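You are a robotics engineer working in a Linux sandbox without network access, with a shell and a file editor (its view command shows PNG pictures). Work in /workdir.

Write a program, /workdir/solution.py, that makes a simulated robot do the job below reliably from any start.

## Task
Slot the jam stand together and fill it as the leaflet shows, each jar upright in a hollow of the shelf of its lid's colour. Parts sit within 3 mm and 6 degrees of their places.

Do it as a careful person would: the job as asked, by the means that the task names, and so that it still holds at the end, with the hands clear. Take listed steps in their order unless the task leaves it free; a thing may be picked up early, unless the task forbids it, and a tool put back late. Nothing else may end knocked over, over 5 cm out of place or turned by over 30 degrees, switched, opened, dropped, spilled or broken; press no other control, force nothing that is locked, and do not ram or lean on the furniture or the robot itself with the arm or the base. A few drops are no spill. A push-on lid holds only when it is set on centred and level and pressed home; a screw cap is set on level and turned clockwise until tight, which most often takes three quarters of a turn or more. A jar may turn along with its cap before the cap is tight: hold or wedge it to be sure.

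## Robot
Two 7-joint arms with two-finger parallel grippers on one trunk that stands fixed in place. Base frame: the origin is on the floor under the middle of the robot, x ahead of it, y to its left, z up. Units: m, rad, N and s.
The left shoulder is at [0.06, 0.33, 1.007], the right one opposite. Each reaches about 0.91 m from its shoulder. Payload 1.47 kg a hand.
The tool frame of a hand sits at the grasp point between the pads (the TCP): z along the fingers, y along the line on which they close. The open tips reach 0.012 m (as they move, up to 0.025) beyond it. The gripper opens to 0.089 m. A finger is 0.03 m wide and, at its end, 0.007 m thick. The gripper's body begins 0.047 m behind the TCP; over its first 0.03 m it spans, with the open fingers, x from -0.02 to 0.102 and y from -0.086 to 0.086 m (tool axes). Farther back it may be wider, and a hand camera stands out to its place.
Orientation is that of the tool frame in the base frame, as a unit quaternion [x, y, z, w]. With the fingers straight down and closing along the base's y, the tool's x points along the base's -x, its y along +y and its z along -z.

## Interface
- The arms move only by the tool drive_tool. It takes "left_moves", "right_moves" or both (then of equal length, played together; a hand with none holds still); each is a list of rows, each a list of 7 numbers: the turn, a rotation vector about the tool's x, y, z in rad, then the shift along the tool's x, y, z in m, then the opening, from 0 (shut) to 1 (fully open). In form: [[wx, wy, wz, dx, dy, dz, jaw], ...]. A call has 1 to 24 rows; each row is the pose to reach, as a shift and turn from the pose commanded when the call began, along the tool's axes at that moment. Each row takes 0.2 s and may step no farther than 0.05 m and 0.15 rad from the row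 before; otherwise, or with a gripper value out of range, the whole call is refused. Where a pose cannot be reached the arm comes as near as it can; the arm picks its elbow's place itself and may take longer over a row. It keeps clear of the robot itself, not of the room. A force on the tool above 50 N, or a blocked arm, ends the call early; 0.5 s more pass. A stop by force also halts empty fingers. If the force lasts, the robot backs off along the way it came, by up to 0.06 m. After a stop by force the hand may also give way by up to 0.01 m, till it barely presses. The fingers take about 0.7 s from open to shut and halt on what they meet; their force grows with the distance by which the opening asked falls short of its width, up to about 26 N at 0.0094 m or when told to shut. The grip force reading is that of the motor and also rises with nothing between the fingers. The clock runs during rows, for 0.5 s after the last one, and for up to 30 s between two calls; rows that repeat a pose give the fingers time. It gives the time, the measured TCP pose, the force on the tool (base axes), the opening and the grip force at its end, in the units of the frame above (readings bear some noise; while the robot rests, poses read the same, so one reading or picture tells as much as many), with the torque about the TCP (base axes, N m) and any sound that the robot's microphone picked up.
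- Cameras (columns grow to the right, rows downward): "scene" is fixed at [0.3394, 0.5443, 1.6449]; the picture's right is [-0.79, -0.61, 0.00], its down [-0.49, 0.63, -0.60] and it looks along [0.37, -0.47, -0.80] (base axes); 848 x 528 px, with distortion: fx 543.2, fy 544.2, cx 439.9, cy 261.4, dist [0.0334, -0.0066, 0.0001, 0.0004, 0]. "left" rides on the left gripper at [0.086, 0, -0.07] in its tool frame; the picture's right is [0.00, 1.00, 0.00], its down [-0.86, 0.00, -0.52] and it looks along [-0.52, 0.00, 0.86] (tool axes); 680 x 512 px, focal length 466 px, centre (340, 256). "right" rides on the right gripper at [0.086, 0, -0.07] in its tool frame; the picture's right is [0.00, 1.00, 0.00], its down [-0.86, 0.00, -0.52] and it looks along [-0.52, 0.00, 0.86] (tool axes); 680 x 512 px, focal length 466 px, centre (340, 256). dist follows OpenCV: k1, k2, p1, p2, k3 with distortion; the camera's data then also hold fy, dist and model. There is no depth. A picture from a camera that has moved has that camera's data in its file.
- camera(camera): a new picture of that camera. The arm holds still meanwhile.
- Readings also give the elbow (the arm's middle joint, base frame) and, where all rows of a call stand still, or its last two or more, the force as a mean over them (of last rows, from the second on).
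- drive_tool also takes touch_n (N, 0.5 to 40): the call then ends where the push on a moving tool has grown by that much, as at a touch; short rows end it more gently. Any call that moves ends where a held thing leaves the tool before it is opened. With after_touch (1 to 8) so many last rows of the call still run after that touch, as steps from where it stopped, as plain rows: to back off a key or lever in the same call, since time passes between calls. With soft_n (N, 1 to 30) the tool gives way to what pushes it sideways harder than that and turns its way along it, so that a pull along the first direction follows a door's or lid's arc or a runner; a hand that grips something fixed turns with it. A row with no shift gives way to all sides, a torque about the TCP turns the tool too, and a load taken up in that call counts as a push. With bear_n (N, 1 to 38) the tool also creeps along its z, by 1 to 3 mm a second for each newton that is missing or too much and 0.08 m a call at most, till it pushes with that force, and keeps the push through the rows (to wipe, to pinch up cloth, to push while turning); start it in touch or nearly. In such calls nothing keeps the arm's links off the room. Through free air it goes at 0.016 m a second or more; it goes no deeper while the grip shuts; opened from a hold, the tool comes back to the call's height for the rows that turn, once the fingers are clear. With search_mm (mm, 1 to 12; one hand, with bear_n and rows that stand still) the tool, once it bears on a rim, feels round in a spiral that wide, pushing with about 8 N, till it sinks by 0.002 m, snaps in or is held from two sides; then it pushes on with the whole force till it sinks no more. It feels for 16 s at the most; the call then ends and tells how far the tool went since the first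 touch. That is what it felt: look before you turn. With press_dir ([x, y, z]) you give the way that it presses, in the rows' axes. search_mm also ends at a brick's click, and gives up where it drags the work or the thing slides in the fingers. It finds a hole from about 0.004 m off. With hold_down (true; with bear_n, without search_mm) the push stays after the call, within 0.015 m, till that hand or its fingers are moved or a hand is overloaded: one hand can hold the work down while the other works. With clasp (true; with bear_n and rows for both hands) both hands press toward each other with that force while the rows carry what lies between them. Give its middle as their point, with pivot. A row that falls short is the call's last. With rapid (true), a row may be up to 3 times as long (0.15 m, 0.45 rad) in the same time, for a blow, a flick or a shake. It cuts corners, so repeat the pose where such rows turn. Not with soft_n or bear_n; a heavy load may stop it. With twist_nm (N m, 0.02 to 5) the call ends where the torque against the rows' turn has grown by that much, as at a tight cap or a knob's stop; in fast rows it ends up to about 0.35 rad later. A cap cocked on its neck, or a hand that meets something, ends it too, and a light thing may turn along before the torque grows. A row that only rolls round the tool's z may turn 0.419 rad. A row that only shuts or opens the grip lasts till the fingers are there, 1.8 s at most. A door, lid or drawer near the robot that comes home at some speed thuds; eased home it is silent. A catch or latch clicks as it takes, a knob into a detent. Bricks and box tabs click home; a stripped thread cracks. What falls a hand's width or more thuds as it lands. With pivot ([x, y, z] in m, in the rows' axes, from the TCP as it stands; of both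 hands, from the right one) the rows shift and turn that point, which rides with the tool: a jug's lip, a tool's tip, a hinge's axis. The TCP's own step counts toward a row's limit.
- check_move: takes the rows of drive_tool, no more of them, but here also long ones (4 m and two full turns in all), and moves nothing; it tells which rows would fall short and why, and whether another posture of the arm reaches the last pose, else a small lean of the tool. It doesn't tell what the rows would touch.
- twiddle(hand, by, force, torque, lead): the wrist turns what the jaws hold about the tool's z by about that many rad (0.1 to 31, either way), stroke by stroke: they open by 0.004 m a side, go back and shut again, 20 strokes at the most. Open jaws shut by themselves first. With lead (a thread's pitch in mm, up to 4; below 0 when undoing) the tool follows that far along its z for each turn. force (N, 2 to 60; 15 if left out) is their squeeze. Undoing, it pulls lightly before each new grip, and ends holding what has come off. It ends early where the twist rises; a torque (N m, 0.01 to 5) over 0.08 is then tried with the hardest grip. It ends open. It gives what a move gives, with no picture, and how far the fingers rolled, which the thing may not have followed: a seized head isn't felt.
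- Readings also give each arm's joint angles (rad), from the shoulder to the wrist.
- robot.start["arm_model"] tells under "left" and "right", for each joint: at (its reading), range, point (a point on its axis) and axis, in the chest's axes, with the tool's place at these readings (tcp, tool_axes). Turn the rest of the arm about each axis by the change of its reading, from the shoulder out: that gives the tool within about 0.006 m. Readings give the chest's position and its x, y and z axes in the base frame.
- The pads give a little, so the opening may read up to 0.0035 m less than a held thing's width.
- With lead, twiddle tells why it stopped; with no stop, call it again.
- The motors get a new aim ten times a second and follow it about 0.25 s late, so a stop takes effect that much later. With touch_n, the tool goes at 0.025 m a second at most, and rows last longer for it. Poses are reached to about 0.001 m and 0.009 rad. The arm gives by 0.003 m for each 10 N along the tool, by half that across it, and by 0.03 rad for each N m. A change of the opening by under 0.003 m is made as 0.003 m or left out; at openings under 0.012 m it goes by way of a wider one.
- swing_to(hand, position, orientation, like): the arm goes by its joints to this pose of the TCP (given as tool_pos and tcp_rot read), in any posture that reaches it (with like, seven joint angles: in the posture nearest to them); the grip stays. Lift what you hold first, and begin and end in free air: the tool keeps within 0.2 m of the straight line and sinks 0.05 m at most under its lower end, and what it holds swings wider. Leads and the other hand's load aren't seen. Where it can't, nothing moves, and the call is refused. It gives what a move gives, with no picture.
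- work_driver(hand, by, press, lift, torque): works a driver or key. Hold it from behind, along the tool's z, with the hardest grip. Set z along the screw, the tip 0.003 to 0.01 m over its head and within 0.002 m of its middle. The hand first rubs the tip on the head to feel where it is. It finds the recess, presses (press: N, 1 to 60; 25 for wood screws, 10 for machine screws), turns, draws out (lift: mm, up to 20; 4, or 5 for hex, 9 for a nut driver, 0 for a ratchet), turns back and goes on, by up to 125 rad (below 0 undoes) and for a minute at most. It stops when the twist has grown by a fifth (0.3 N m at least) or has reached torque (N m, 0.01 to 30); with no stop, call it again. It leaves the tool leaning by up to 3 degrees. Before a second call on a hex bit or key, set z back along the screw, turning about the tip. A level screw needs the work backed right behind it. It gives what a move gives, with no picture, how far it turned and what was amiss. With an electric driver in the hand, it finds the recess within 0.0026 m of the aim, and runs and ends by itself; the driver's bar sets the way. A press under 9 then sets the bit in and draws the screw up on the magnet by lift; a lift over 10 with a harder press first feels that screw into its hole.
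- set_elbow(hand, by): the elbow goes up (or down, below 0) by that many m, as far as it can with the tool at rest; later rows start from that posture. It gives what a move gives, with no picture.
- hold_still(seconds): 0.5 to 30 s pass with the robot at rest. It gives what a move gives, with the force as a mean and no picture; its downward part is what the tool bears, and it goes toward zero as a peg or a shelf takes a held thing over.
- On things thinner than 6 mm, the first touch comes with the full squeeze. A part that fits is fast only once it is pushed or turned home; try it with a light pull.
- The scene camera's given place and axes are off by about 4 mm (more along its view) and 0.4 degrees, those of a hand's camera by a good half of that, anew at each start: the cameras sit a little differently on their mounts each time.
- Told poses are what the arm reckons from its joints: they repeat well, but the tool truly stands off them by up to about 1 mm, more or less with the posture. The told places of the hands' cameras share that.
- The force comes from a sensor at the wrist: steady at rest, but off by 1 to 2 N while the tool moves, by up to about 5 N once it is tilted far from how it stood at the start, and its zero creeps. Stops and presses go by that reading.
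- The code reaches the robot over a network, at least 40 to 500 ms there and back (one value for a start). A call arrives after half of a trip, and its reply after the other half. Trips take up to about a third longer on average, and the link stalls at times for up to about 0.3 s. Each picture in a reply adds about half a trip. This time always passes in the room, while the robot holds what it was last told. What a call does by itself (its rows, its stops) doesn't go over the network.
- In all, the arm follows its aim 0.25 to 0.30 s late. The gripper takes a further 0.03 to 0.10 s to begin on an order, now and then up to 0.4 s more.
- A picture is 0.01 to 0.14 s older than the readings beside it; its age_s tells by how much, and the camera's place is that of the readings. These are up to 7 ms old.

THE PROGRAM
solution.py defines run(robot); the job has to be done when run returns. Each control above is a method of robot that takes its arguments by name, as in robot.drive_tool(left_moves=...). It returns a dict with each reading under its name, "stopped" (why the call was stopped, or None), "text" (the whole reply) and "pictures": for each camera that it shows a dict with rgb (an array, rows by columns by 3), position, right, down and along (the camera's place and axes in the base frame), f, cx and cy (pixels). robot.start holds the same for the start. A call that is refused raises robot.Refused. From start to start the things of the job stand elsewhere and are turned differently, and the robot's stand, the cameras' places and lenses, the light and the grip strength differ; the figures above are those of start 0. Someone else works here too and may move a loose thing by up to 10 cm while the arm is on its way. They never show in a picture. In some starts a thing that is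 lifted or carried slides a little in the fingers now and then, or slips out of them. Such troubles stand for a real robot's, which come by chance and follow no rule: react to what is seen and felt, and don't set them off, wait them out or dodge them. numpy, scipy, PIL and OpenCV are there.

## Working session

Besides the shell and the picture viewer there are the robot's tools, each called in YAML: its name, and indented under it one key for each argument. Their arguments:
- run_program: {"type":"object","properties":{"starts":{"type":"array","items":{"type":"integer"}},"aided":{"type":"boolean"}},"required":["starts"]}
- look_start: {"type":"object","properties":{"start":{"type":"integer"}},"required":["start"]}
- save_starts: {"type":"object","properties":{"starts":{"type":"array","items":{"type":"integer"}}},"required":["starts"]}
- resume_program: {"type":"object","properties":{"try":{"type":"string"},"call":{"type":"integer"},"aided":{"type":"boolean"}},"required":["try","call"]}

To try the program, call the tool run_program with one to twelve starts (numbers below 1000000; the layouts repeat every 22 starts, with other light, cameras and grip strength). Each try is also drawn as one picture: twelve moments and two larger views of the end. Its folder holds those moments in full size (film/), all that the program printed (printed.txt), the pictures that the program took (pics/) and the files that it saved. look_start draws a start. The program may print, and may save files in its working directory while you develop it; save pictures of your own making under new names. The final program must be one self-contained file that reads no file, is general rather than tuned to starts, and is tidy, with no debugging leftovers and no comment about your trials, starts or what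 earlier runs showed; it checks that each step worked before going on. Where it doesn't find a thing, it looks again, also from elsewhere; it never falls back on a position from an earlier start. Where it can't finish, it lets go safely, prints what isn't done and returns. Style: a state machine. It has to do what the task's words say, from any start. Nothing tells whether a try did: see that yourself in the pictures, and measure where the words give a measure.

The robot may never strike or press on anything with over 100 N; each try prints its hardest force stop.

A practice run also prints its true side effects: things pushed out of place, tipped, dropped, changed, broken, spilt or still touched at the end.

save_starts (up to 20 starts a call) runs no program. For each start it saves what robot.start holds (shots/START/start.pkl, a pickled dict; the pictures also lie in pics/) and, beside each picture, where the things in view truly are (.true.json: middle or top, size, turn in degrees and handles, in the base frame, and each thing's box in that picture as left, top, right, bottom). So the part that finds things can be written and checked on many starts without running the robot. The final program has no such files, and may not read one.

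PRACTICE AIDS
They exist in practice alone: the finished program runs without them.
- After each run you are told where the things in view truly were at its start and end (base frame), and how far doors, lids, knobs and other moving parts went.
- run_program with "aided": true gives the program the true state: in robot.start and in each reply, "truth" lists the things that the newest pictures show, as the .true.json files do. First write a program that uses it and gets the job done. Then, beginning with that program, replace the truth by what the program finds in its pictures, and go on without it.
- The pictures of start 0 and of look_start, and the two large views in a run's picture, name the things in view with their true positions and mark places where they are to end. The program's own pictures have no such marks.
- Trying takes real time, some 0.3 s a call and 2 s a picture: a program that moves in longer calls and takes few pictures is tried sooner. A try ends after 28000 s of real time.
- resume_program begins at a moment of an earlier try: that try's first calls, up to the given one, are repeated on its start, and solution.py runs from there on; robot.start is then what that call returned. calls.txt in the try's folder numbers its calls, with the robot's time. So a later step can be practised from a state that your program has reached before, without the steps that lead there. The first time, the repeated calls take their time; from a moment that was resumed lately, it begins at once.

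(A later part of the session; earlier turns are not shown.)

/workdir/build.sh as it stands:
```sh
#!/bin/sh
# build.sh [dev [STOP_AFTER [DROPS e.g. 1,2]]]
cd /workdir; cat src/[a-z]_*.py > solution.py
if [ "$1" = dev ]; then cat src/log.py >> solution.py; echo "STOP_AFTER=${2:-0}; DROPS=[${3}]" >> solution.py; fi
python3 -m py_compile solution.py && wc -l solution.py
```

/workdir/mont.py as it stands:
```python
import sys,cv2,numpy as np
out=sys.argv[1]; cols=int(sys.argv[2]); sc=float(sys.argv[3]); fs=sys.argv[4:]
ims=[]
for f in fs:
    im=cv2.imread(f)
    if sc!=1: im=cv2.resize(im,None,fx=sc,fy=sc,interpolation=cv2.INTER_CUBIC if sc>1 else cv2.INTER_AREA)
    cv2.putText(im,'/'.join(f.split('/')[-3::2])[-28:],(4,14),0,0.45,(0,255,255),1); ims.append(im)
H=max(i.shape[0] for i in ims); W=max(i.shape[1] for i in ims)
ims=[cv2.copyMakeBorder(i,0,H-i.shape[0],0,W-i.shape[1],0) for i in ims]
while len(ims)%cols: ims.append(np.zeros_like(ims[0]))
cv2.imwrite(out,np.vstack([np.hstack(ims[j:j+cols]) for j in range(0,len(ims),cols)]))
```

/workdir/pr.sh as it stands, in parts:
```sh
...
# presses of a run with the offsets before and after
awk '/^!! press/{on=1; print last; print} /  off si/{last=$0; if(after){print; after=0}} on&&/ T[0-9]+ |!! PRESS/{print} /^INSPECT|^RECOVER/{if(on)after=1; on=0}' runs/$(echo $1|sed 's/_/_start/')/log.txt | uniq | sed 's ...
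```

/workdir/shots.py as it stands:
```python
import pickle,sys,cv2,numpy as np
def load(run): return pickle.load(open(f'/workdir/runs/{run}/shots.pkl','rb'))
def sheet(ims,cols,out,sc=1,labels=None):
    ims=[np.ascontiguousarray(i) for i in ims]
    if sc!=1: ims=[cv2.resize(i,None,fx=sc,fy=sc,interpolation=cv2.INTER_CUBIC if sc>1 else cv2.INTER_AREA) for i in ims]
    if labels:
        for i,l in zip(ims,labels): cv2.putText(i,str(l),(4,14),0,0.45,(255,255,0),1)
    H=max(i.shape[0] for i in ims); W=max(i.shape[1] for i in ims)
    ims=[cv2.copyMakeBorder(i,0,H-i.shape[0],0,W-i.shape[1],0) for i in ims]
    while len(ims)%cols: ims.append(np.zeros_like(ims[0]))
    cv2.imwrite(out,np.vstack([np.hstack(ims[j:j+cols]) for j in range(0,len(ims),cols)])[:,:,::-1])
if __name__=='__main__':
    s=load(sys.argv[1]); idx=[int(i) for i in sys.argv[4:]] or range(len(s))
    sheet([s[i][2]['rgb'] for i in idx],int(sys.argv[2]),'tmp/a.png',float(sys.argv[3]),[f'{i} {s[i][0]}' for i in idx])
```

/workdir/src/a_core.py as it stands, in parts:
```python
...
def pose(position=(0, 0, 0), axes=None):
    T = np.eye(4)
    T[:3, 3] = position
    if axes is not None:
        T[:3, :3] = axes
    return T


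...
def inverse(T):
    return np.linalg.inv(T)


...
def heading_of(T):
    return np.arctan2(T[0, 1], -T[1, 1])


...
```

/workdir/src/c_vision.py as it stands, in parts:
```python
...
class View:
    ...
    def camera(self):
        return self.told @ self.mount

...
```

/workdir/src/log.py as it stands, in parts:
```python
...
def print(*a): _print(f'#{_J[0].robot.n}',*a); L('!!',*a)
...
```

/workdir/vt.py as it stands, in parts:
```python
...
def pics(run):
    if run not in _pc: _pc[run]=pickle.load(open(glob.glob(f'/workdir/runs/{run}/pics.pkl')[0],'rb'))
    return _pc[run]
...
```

View /workdir/runs/037_start209/film.png

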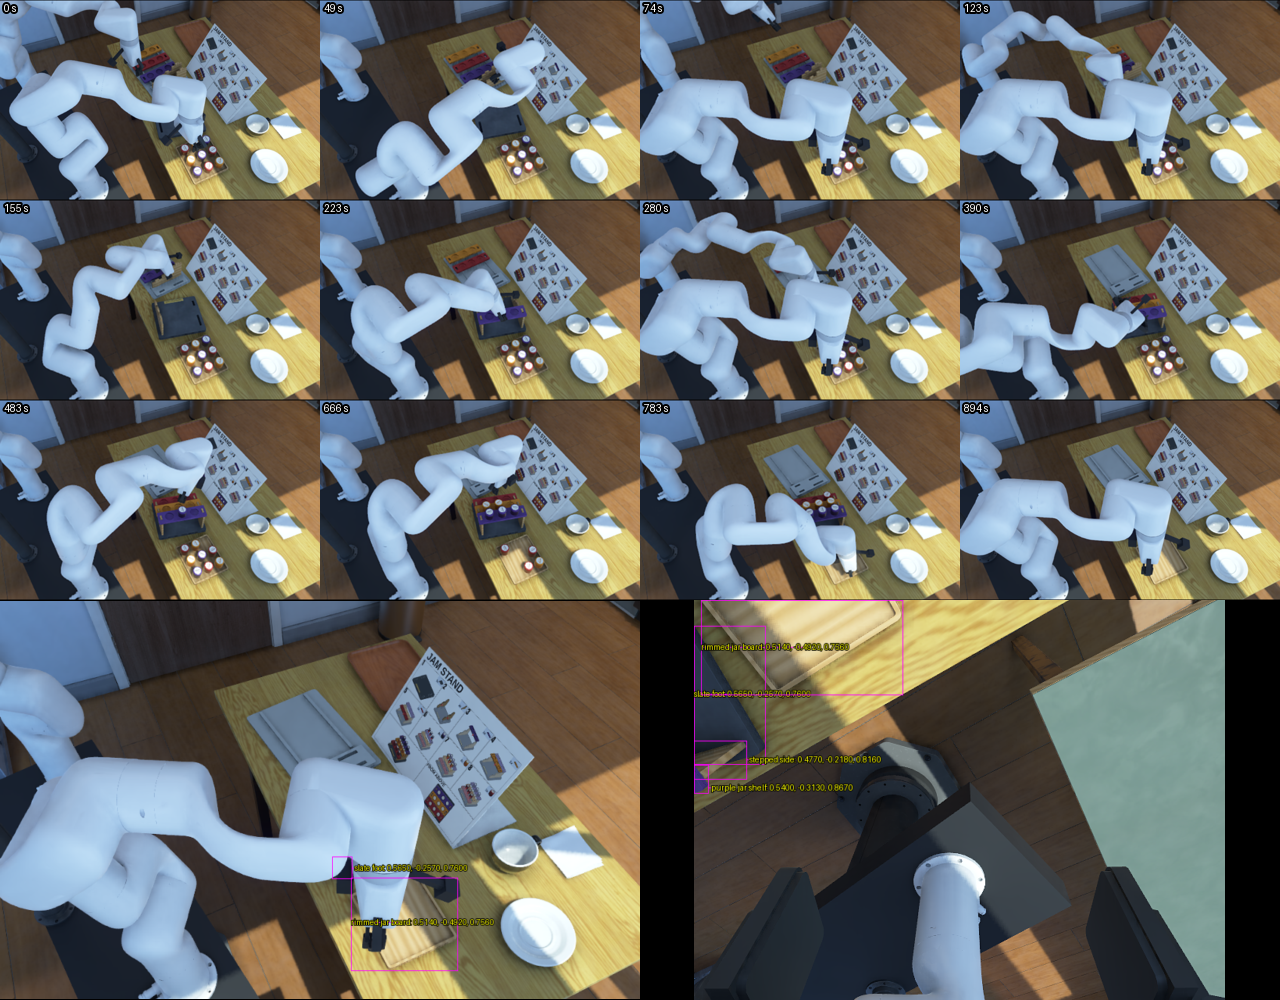

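```bash
cd /workdir && python mont.py tmp/a.png 3 0.7 $(ls runs/037_start209/pics/*.png | tail -3) runs/037_start200/pics/0{61,63,67,72,75,82}_right.png; sed -n 75,330p runs/037_start200/calls.txt | grep -n "swing" | head
```

```text
56:130 210.8 s swing_to
132:206 295.0 s swing_to
174:248 345.6 s swing_to
177:251 349.9 s swing_to
186:260 366.8 s swing_to
197:271 382.2 s swing_to
201:275 393.2 s swing_to
211:285 412.7 s swing_to
223:297 428.9 s swing_to
227:301 441.5 s swing_to
```

View /workdir/tmp/a.png

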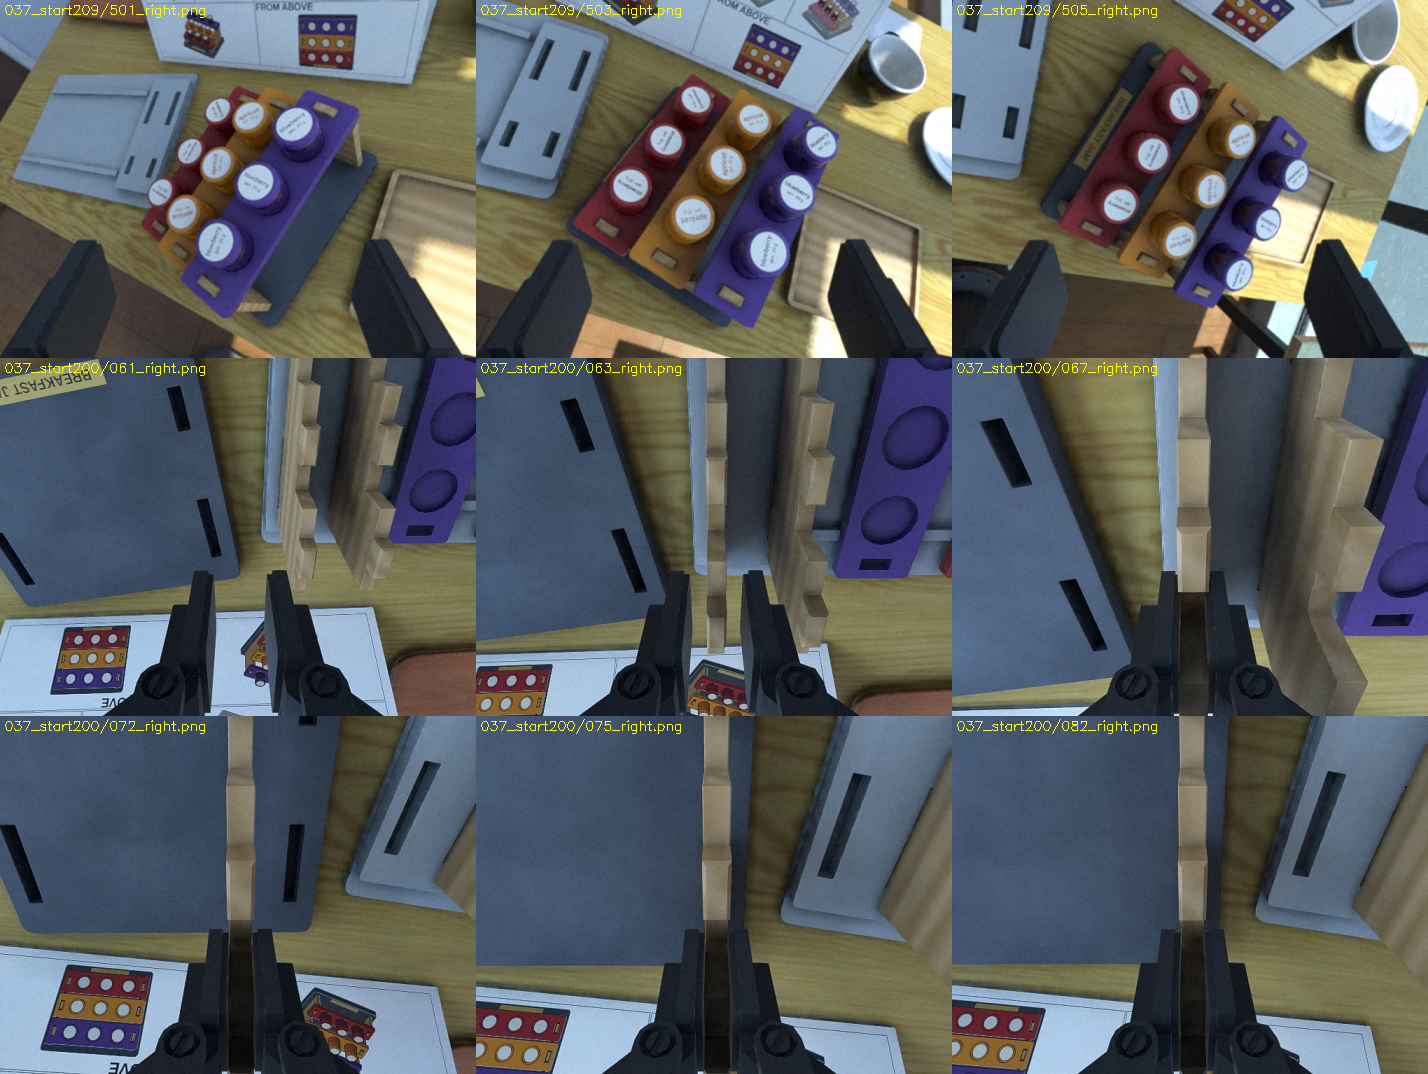

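```bash
cd /workdir && ./build.sh dev 2
```

```text
2118 solution.py
```

run_program:
  starts: [200]
  aided: true

```text
start 200: the program ran to its end; ended at 196 s after 98 calls; force stops 0; side effects: none; picture: runs/038_start200/film.png
truly, at the start (base frame, m): slate foot middle [0.404, -0.063, 0.76], turned -81.0 degrees; stepped side middle [0.342, 0.152, 0.815], turned -92.0 degrees; stepped side middle [0.34, 0.107, 0.815], turned -92.0 degrees; red jar shelf middle [0.347, 0.32, 0.768], turned -2.0 degrees; red jam jar middle [0.287, -0.256, 0.776], turned -89.0 degrees; red jam jar middle [0.343, -0.371, 0.776], turned -129.0 degrees; red jam jar middle [0.396, -0.312, 0.776], turned -169.0 degrees; orange jar shelf middle [0.349, 0.408, 0.768], turned -2.0 degrees; orange jam jar middle [0.288, -0.314, 0.776], turned -49.0 degrees; orange jam jar middle [0.341, -0.255, 0.776], turned -89.0 degrees; orange jam jar middle [0.397, -0.37, 0.776], turned -129.0 degrees; purple jar shelf middle [0.344, 0.232, 0.768], turned -2.0 degrees; purple jam jar middle [0.289, -0.372, 0.776], turned -9.0 degrees; purple jam jar middle [0.342, -0.313, 0.776], turned -49.0 degrees; purple jam jar middle [0.395, -0.254, 0.776], turned -89.0 degrees; leaflet middle [0.649, 0.005, 0.883], turned -89.0 degrees
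truly, at the end (base frame, m): slate foot middle [0.404, -0.063, 0.76], turned -81.0 degrees; stepped side middle [0.418, -0.158, 0.817], turned -81.0 degrees; stepped side middle [0.39, 0.032, 0.817], turned -82.0 degrees; red jar shelf middle [0.347, 0.32, 0.768], turned -2.0 degrees; red jam jar middle [0.287, -0.256, 0.776], turned -89.0 degrees; red jam jar middle [0.343, -0.371, 0.776], turned -129.0 degrees; red jam jar middle [0.396, -0.312, 0.776], turned -169.0 degrees; orange jar shelf middle [0.349, 0.408, 0.768], turned -2.0 degrees; orange jam jar middle [0.288, -0.314, 0.776], turned -49.0 degrees; orange jam jar middle [0.341, -0.255, 0.776], turned -89.0 degrees; orange jam jar middle [0.397, -0.37, 0.776], turned -129.0 degrees; purple jar shelf middle [0.344, 0.232, 0.768], turned -2.0 degrees; purple jam jar middle [0.289, -0.372, 0.776], turned -9.0 degrees; purple jam jar middle [0.342, -0.313, 0.776], turned -49.0 degrees; purple jam jar middle [0.395, -0.254, 0.776], turned -89.0 degrees
#97 Not done: still to be put in: purple shelf, orange shelf, red shelf, purple jar, purple jar, purple jar, orange jar, orange jar, orange jar, red jar, red jar, red jar
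#98 t 195.3 MB 507
```

```bash
cd /workdir && sed -n '/mounts/,$p' runs/038_start200/log.txt | sed 's/the force on the tool changed by as much.*/TOUCH/' | cut -c1-150 | head -90; cat res.sh; cat runs/037_start200/pics/075_right.json
```

```text
  mounts ['[-0.4 -2.4 3.1 -0.8 3.2 -5.6]', '[-0.2 2.1 0.4 -0.6 -1.5 -3.6]']
PLAN #41 t93
  == side right cost 0.7 lean 0 at[0.0 35.0 76.8] w9 from[339.9 107.0 768.6] to[389.9 31.7 770.0] 
APPROACH #41 t93
  #42 t102 r n4  at[416.0 -97.7 1100.3] err[-0.7 -0.5 0.3] F[0.1 0.4 0.0] w19.5  
  #43 t104 r swing by[-40.9 163.1 0.1] dq1.2 off0.4 
  #44 t107 r n12  at[374.2 65.6 955.0] err[-0.5 0.2 -0.5] F[0.1 -0.1 0.0] w19.5  [1.0 0.1 -0.1 1.9 0.0 1.1 -2.2]
  #45 t108 r swing by[0.1 0.0 0.5] dq0.0 off0.0 
  #46 pic 12 right
     fit side n169 s0.83 d[0.1 -1.3 1.5 -0.1 0.3 -0.3]
  #47 t111 r n9  at[374.9 106.0 904.7] err[-0.1 0.2 -0.5] F[0.3 0.2 -0.1] w19.5  [1.0 0.3 -0.1 1.9 0.0 1.0 -2.2]
  #48 pic 13 right
     fit side n136 s0.87 d[0.1 -0.3 1.8 0.1 0.1 0.0]
GRASP #48 t111
  #49 t115 r n2 T3 at[374.9 106.0 844.9] err[-0.2 0.0 -0.3] F[0.2 0.1 -0.1] w19.5  
  #50 t116 r n2  at[374.9 106.0 845.2] err[-0.2 0.0 -0.0] F[0.4 0.1 0.3] w9.3  
  #51 pic 14 right
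     fit side n64 s0.88 d[-0.0 -0.2 2.6 -0.4 0.1 0.0]
  #52 t118 r n1  at[374.7 105.5 865.2] err[-0.4 -0.5 -0.0] F[0.1 0.0 -0.9] w9.3  
CARRY #52 t118
  #53 t122 r n15  at[424.1 -4.0 906.2] err[-0.2 -0.4 -0.5] F[0.0 0.1 -0.7] w8.7  [0.8 0.1 -0.1 2.1 0.0 0.9 -2.6]
  #54 t123 r swing by[0.1 0.1 0.7] dq0.0 off0.0 
  #55 pic 15 right
     fit side n64 s0.95 d[0.9 -0.3 1.2 0.4 -0.3 0.2]
     fit foot n152 s0.98 d[-0.0 -0.3 0.5 0.3 -0.3 0.4]
  #56 t126 r n8  at[424.2 36.6 871.1] err[-0.0 0.2 0.2] F[0.3 0.1 -0.7] w8.7  
SEAT #56 t126
  #57 t127 r n1 T3 at[424.3 36.8 862.8] home[0.1 0.4 15.9] F[0.1 0.1 -0.8] w8.7  
  #58 pic 16 right
     fit side n64 s0.97 d[-0.2 -0.4 0.8 0.2 0.1 0.1]
  #59 t128 r n1  at[424.5 36.8 861.6] home[0.4 0.3 14.8] F[0.1 0.1 -0.7] w8.7  
  #60 t130 r n2 T3 at[423.6 36.7 849.1] home[-0.5 0.2 2.3] F[0.2 0.3 -3.6] w8.7  TOUCH
  #61 t132 r n2 T8 at[423.7 36.9 843.6] home[-0.4 0.4 -3.2] F[-0.9 0.0 -0.4] w8.7  TOUCH
RELEASE #61 t132
  #62 t133 r n2  at[423.7 36.9 843.6] home[-0.4 0.4 -3.2] F[0.2 0.2 -0.1] w20.4  
  #63 t135 r n1  at[423.8 36.0 864.0] home[-0.3 -0.5 17.2] F[0.1 0.0 0.0] w20.4  
  #64 t136 r n4  at[423.5 35.9 953.9] home[-0.6 -0.6 107.1] F[0.1 0.0 -0.2] w20.4  
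CHECK #64 t136
  #65 t139 r n8  at[463.7 -3.1 954.1] err[0.4 1.2 0.1] F[0.2 0.2 0.0] w20.4  
  #66 t140 r swing by[-0.5 -1.7 -0.3] dq0.0 off0.0 
  #67 pic 17 right
     fit foot n95 s0.97 d[-0.0 0.1 0.2 0.3 0.2 -0.1]
     fit side n147 s0.81 d[0.6 3.2 0.1 -0.4 0.4 -0.3]
  off si[-0.3 0.2 0.2]
PLAN #67 t140
  == side right cost 0.5 lean 15 at[-0.0 3.7 48.2] w9 from[340.4 152.1 768.3] to[418.7 -158.7 769.9] 
APPROACH #67 t140
  #69 t150 r n40  at[344.3 151.9 926.6] err[0.2 0.2 0.1] F[0.1 0.0 -0.1] w20.4  [1.3 0.3 -0.2 1.9 -0.2 0.9 1.3]
  #70 t151 r swing by[0.1 -0.1 0.0] dq0.0 off0.0 
  #71 pic 18 right
     fit side n149 s0.94 d[-0.3 -0.3 4.9 -0.1 1.2 0.2]
  #72 t154 r n7  at[345.6 151.6 876.6] err[0.3 -0.3 -0.1] F[0.1 0.1 0.1] w20.4  
  #73 pic 19 right
     fit side n153 s0.91 d[0.0 0.0 0.1 -0.0 0.4 -0.1]
GRASP #73 t154
  #74 t157 r n2 T3 at[345.9 151.7 816.1] err[0.2 -0.2 -0.6] F[0.1 0.1 0.0] w20.4  
  #75 t159 r n2  at[345.8 151.6 816.1] err[0.1 -0.3 -0.6] F[0.1 0.4 0.1] w8.7  
  #76 pic 20 right
     fit side n39 s0.91 d[0.2 -0.0 3.2 0.5 -0.3 0.2]
  #77 t161 r n1  at[345.1 152.0 837.1] err[-0.6 0.1 0.4] F[0.2 0.2 -0.8] w8.7  
CARRY #77 t161
  #79 t170 r n38  at[422.9 -198.2 877.3] err[0.2 -0.2 -0.0] F[0.0 0.1 -0.6] w8.7  [0.9 -0.3 -0.6 2.7 -0.5 0.5 0.6]
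  #80 t171 r swing by[0.0 0.2 0.4] dq0.0 off0.0 
  #81 pic 21 right
     fit side n39 s0.88 d[0.4 1.0 -1.3 0.2 -0.2 -0.3]
     fit stand n153 s0.93 d[-0.2 0.2 -0.4 -0.5 -0.3 0.4]
  #82 t174 r n8  at[422.5 -157.0 842.1] err[0.1 0.3 -0.0] F[0.0 -0.2 -0.7] w8.7  
SEAT #82 t174
  #83 t175 r n1 T3 at[422.7 -157.8 833.9] home[0.3 -0.5 15.8] F[0.0 -0.1 -0.8] w8.7  
  #84 pic 22 right
     fit side n39 s0.93 d[1.5 -1.3 1.2 -0.5 -0.2 0.1]
  #85 t176 r n1  at[422.5 -158.7 832.5] home[-0.3 -0.9 14.5] F[0.2 0.0 -0.6] w8.7  
  #86 t179 r n2 T3 at[422.5 -157.8 817.7] home[-0.3 -0.0 -0.3] F[0.6 1.1 -0.1] w8.7  TOUCH
RELEASE #86 t179
  #87 t180 r n2  at[422.5 -157.8 817.7] home[-0.3 -0.0 -0.3] F[0.1 0.0 0.2] w20.1  
  #88 t182 r n1  at[422.7 -157.8 838.0] home[-0.1 -0.0 20.0] F[0.2 -0.1 0.1] w20.4  
  #89 t183 r n4  at[422.6 -157.7 927.9] home[-0.2 0.1 109.9] F[0.0 -0.1 -0.2] w20.1  
CHECK #89 t183
  #90 t185 r n5  at[422.7 -157.6 927.8] err[0.0 0.2 0.2] F[0.1 -0.1 0.0] w20.1  
  #91 t186 r swing by[0.0 0.0 0.0] dq0.0 off0.0 
  #92 pic 23 right
     fit stand n145 s0.94 d[-0.1 -0.2 0.5 -0.1 0.2 0.3]
     fit side n155 s0.94 d[2.0 1.9 -0.2 0.5 0.6 -0.0]
  off si[0.9 0.1 0.1]
PLAN #92 t186
FINISH #92 t186
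  #93 t188 r n2  at[422.7 -157.6 927.8] err[0.0 0.2 0.2] F[0.2 0.0 -0.2] w20.1  
  #94 t189 r n3  at[422.5 -157.9 1007.9] err[-0.2 -0.1 0.3] F[0.0 -0.1 -0.2] w20.1  
  #95 t191 r n4  at[422.6 -157.8 1100.2] err[-0.1 0.0 0.2] F[0.3 -0.1 0.0] w20.1  
  #96 t194 r swing by[-92.8 -422.5 49.8] dq1.6 off0.0 
#!/bin/sh
# res.sh 017_13 151 [STOP_AFTER [DROPS]] : dev build that resumes the world state logged at that call
./build.sh dev $3 $4
python3 - $1 $2 <<'P' >> solution.py
import pickle,sys
S=pickle.load(open(f"/workdir/runs/{sys.argv[1].replace('_','_start',1)}/plans.pkl",'rb'))
print('RESUME=',repr([s for s in S if s['n']==int(sys.argv[2])][-1]))
P
{"position": [0.3474, 0.0247, 0.9532], "right": [-0.149, 0.9889, -0.003], "down": [0.8816, 0.1343, 0.4525], "along": [0.4479, 0.0648, -0.8917], "f": 465.8, "cx": 340.0, "cy": 256.0, "age_s": 0.118}
```

```bash
cd /workdir && cat vt.py | head -50; cat > tmp/j1.py <<'E'
import json,glob,sys
exec(open('/workdir/vt.py').read())
import numpy as np
d='/workdir/runs/037_start200/pics/'
def cam(f):
    j=json.load(open(f)); u,_,vt=np.linalg.svd(np.array([j[k] for k in('right','down','along')]).T); return pose(j['position'],u@vt)
P=pics('038_start200')
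p=P[16]; CP=inverse(p['tool'])@pose(p['pic']['position'],np.array([p['pic'][k] for k in('right','down','along')]).T)
def show(n,T): print(n,(T[:3,3]*1e3).round(1),'head %.2f'%np.degrees(heading_of(T)),'z',(T[:3,2]*1e3).round(0)[:2])
for i in (13,14,15,16): show(i,P[i]['tool'])
for f in sorted(glob.glob(d+'*_right.json'))[8:50]:
    show(f[-14:-5],cam(f)@inverse(CP))
E
python tmp/j1.py
```

```text
import sys,pickle,time
sys.path.insert(0,'/workdir')
import glob
for f in sorted(glob.glob('/workdir/src/[a-z]_*.py')): exec(open(f).read())
from shots import load,sheet
np.set_printoptions(precision=2,suppress=True,linewidth=170)
LAY=pickle.load(open('/workdir/layouts.pkl','rb'))
N10=(0,1,2,5,8,9,11,14,15,17,18,20)
def tpose(t):
    n=t['name']; c=t['centre']
    if 'foot' in n: return FOOT,level(c[0],c[1],t['foot_top_z'][1],t['yaw']*DEG)
    if 'side' in n: return SIDE,level(c[0],c[1],t['foot_top_z'][0]+0.012,t['yaw']*DEG)
    if 'shelf' in n: return SHELF,level(c[0],c[1],t['foot_top_z'][1],t['yaw']*DEG)
    if 'jam jar' in n: return JAR,level(c[0],c[1],t['foot_top_z'][1],0)
    return None,None
def draw(view,shape,T,im=None,sc=2,others=Boxes.of([]),col=(0,255,0),found=True):
    if im is None: im=cv2.resize(view.rgb.astype(np.uint8),None,fx=sc,fy=sc,interpolation=cv2.INTER_CUBIC)
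    e=visible_edges(view,shape,T,others).at(T)
    if not len(e.point): return im
    p=view.project(e.point); f,n,s=seek_edges(view,e,3)
    for a,b,w in zip(p,f,s):
        ok=np.linalg.norm(a-b)<1.2 and w>0.5
        cv2.circle(im,tuple(np.round(((a+0.5)*sc-0.5)*16).astype(int)),16,col if ok or not found else (255,0,0),-1,cv2.LINE_AA,4)
    return im
MOUNT=pose((0.0852,0,-0.0705),np.array([[0,1,0],[-0.8558,0,-0.5173],[-0.5173,0,0.8558]]).T)
def mkview(sh,mount=np.eye(4),w=0.089):
    v=View(sh[2],mount)
    if 'dist' in sh[2] or sh[0]=='scene': v.hand='scene'; return v
    tool=v.told@inverse(MOUNT)
    v.hand=min(('left','right'),key=lambda h:np.linalg.norm(np.array(sh[1][h+'_tool_pos'])-tool[:3,3]))
    w=sh[1][v.hand+'_gripper_width']; v.tool=pose(sh[1][v.hand+'_tool_pos'],Rotation.from_quat(sh[1][v.hand+'_tcp_rot']).as_matrix())
    b=Boxes.join([pad_boxes(w),hand_boxes(w)]).at(tool)
    b=Boxes(*(np.delete(a,[6,7],0) for a in vars(b).values())); b.half=b.half+0.003; v.screens=b
    return v
class Pt:
    def __init__(s,name,shape,pose): s.name,s.shape,s.pose=name,shape,pose
GROUND=Boxes.of([(0,2e3,-2e3,2e3,700,749)]); RACK=Boxes.of([(0,2e3,-2e3,2e3,700,767.5)])
def parts_of(n): return [Pt(t['name'],*tpose(t)) for k in LAY[n] for t in LAY[n][k] if tpose(t)[0]]
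def oth(parts,p): return Boxes.join([RACK if p.shape is SIDE else GROUND]+[q.shape.boxes.at(q.pose) for q in parts if q is not p])
def calibrated(n):
    s=load(f'010_start{n}'); views=[mkview(x) for x in s]; parts=parts_of(n); mounts={}
    for h in ('left','right'):
        vs=[v for v in views if v.hand==h]
        for it in range(2):
            S=[]
            for v in vs:
                for p in parts:
                    if p.shape in (FOOT,SHELF):
                        f=fit(v,p.shape,p.pose,(.02,.02,.1,.01,.01,.01),oth(parts,p),reaches=(8,5,3,2,2) if it==0 else (4,2,2))
                        if f.support>0.8 and f.count>120: S.append((v,p,f))
13 [374.9 106.  904.7] head 178.62 z [0. 4.]
14 [374.9 106.  845.2] head 178.51 z [0. 4.]
15 [424.2  -3.9 906.9] head -171.62 z [-2.  6.]
16 [424.3  36.8 862.8] head -171.62 z [-2.  6.]
061_right [374.8  65.5 955.5] head 178.46 z [3. 5.]
063_right [374.8 105.9 905.4] head 178.46 z [2. 5.]
067_right [375.2 106.2 845.9] head 178.46 z [3. 5.]
072_right [424.8  -2.9 907.1] head -171.38 z [5. 8.]
075_right [425.6  36.9 876.7] head -171.47 z [-73. -11.]
082_right [426.2  37.7 877.5] head -171.49 z [-72. -11.]
089_right [426.   37.8 876.2] head -171.48 z [-75. -11.]
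096_right [425.6  36.9 876.3] head -171.47 z [-65.  -5.]
103_right [426.   37.1 876. ] head -171.45 z [-76.  -8.]
109_right [425.9  36.4 876.8] head -171.46 z [-76. -10.]
116_right [425.9  36.6 876. ] head -171.36 z [-76. -10.]
123_right [426.8  36.8 875.9] head -171.38 z [-67.  -9.]
129_right [426.1  37.8 876.4] head -171.37 z [-71. -10.]
136_right [425.1  37.3 875.8] head -171.36 z [-75. -10.]
143_right [425.2  37.2 875.3] head -171.48 z [-79. -11.]
149_right [424.6  36.7 875.1] head -171.43 z [-80. -10.]
157_right [426.   -3.1 919.6] head -171.52 z [-71. -11.]
160_right [425.7  37.3 876.5] head -171.50 z [-70. -11.]
167_right [425.3  36.8 874.4] head -171.46 z [-74.  -7.]
173_right [424.6  36.8 875.2] head -171.48 z [-72.  -6.]
180_right [424.9  36.8 874.7] head -171.55 z [-68.  -7.]
187_right [425.4  37.1 875.9] head -171.54 z [-68.  -7.]
193_right [424.5  37.  874.1] head -171.52 z [-76.  -9.]
199_right [424.9  36.4 874.6] head -171.54 z [-71. -10.]
206_right [425.3  37.  875.2] head -171.56 z [-67.  -8.]
212_right [425.1  37.1 874.9] head -171.56 z [-69.  -7.]
219_right [424.   37.4 875. ] head -171.51 z [-73. -12.]
225_right [424.   36.6 873.6] head -171.47 z [-79. -11.]
232_right [424.2  37.1 873.4] head -171.50 z [-72. -14.]
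239_right [375.7 105.8 916.6] head 178.61 z [-72.   8.]
242_right [376.1 106.1 872. ] head 178.59 z [-72.   8.]
249_right [375.9 106.2 872.5] head 178.56 z [-69.   0.]
255_right [375.5 106.2 872.4] head 178.56 z [-69.  -1.]
261_right [375.  106.3 872.3] head 178.60 z [-69.  -0.]
268_right [375.1 106.2 872.5] head 178.59 z [-69.   1.]
274_right [374.7 106.4 872.2] head 178.58 z [-69.  -1.]
284_right [372.5  65.5 968.7] head 178.60 z [92.  2.]
287_right [375.7 110.4 955.3] head 178.11 z [-0.  3.]
290_right [376.8 150.6 904.8] head 178.10 z [-0.  3.]
293_right [376.7 151.1 845.1] head 178.60 z [-0.  4.]
297_right [423.9  -3.9 906.6] head -171.53 z [ 2. -2.]
300_right [424.   36.5 862.5] head -171.43 z [-0.  5.]
```

```bash
cd /workdir && cat > solution.py <<'E'
def run(robot):
    r=robot.camera(camera='right')
    print([t for t in r['truth'] if 'side' in t['name']])
    print(r['right_tool_pos'],r['right_tcp_rot'])
E
```

```text
(no output)
```

resume_program:
  try: "037_start200"
  call: 55
  aided: true

```text
start 200: the program crashed; ended at 126 s after 1 calls; force stops 0; side effects: rack cheek1 is still touched; picture: runs/039_start200/film.png
truly, at the start (base frame, m): slate foot middle [0.404, -0.063, 0.76], turned -81.0 degrees; stepped side middle [0.342, 0.152, 0.815], turned -92.0 degrees; stepped side middle [0.34, 0.107, 0.815], turned -92.0 degrees; red jar shelf middle [0.347, 0.32, 0.768], turned -2.0 degrees; red jam jar middle [0.287, -0.256, 0.776], turned -89.0 degrees; red jam jar middle [0.343, -0.371, 0.776], turned -129.0 degrees; red jam jar middle [0.396, -0.312, 0.776], turned -169.0 degrees; orange jar shelf middle [0.349, 0.408, 0.768], turned -2.0 degrees; orange jam jar middle [0.288, -0.314, 0.776], turned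 -49.0 degrees; orange jam jar middle [0.341, -0.255, 0.776], turned -89.0 degrees; orange jam jar middle [0.397, -0.37, 0.776], turned -129.0 degrees; purple jar shelf middle [0.344, 0.232, 0.768], turned -2.0 degrees; purple jam jar middle [0.289, -0.372, 0.776], turned -9.0 degrees; purple jam jar middle [0.342, -0.313, 0.776], turned -49.0 degrees; purple jam jar middle [0.395, -0.254, 0.776], turned -89.0 degrees; leaflet middle [0.649, 0.005, 0.883], turned -89.0 degrees
truly, at the end (base frame, m): slate foot middle [0.404, -0.063, 0.76], turned -81.0 degrees; stepped side middle [0.342, 0.152, 0.815], turned -92.0 degrees; stepped side middle [0.391, -0.008, 0.86], turned -81.0 degrees; red jar shelf middle [0.347, 0.32, 0.768], turned -2.0 degrees; red jam jar middle [0.287, -0.256, 0.776], turned -89.0 degrees; red jam jar middle [0.343, -0.371, 0.776], turned -129.0 degrees; orange jar shelf middle [0.349, 0.408, 0.768], turned -2.0 degrees; orange jam jar middle [0.288, -0.314, 0.776], turned -49.0 degrees; orange jam jar middle [0.341, -0.255, 0.776], turned -89.0 degrees; purple jar shelf middle [0.344, 0.232, 0.768], turned -2.0 degrees; purple jam jar middle [0.289, -0.372, 0.776], turned -9.0 degrees; leaflet middle [0.649, 0.005, 0.883], turned -89.0 degrees; ribbed parts board middle [0.345, 0.27, 0.759], turned -92.0 degrees; rimmed jar board middle [0.342, -0.313, 0.756], turned -89.0 degrees; coffee cup middle [0.646, -0.285, 0.784], turned -2.0 degrees
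[{'name': 'stepped side', 'centre': [0.342, 0.152, 0.815], 'size': [0.009, 0.183, 0.117], 'yaw': -92.0, 'tilt': 0, 'foot_top_z': [0.756, 0.873]}, {'name': 'stepped side', 'centre': [0.391, -0.008, 0.86], 'size': [0.009, 0.183, 0.117], 'yaw': -81.0, 'tilt': 1, 'foot_top_z': [0.801, 0.919]}]
Traceback (most recent call last):
  File "solution.py", line 4, in run
    print(r['right_tool_pos'],r['right_tcp_rot'])
          ~^^^^^^^^^^^^^^^^^^
KeyError: 'right_tool_pos'
```

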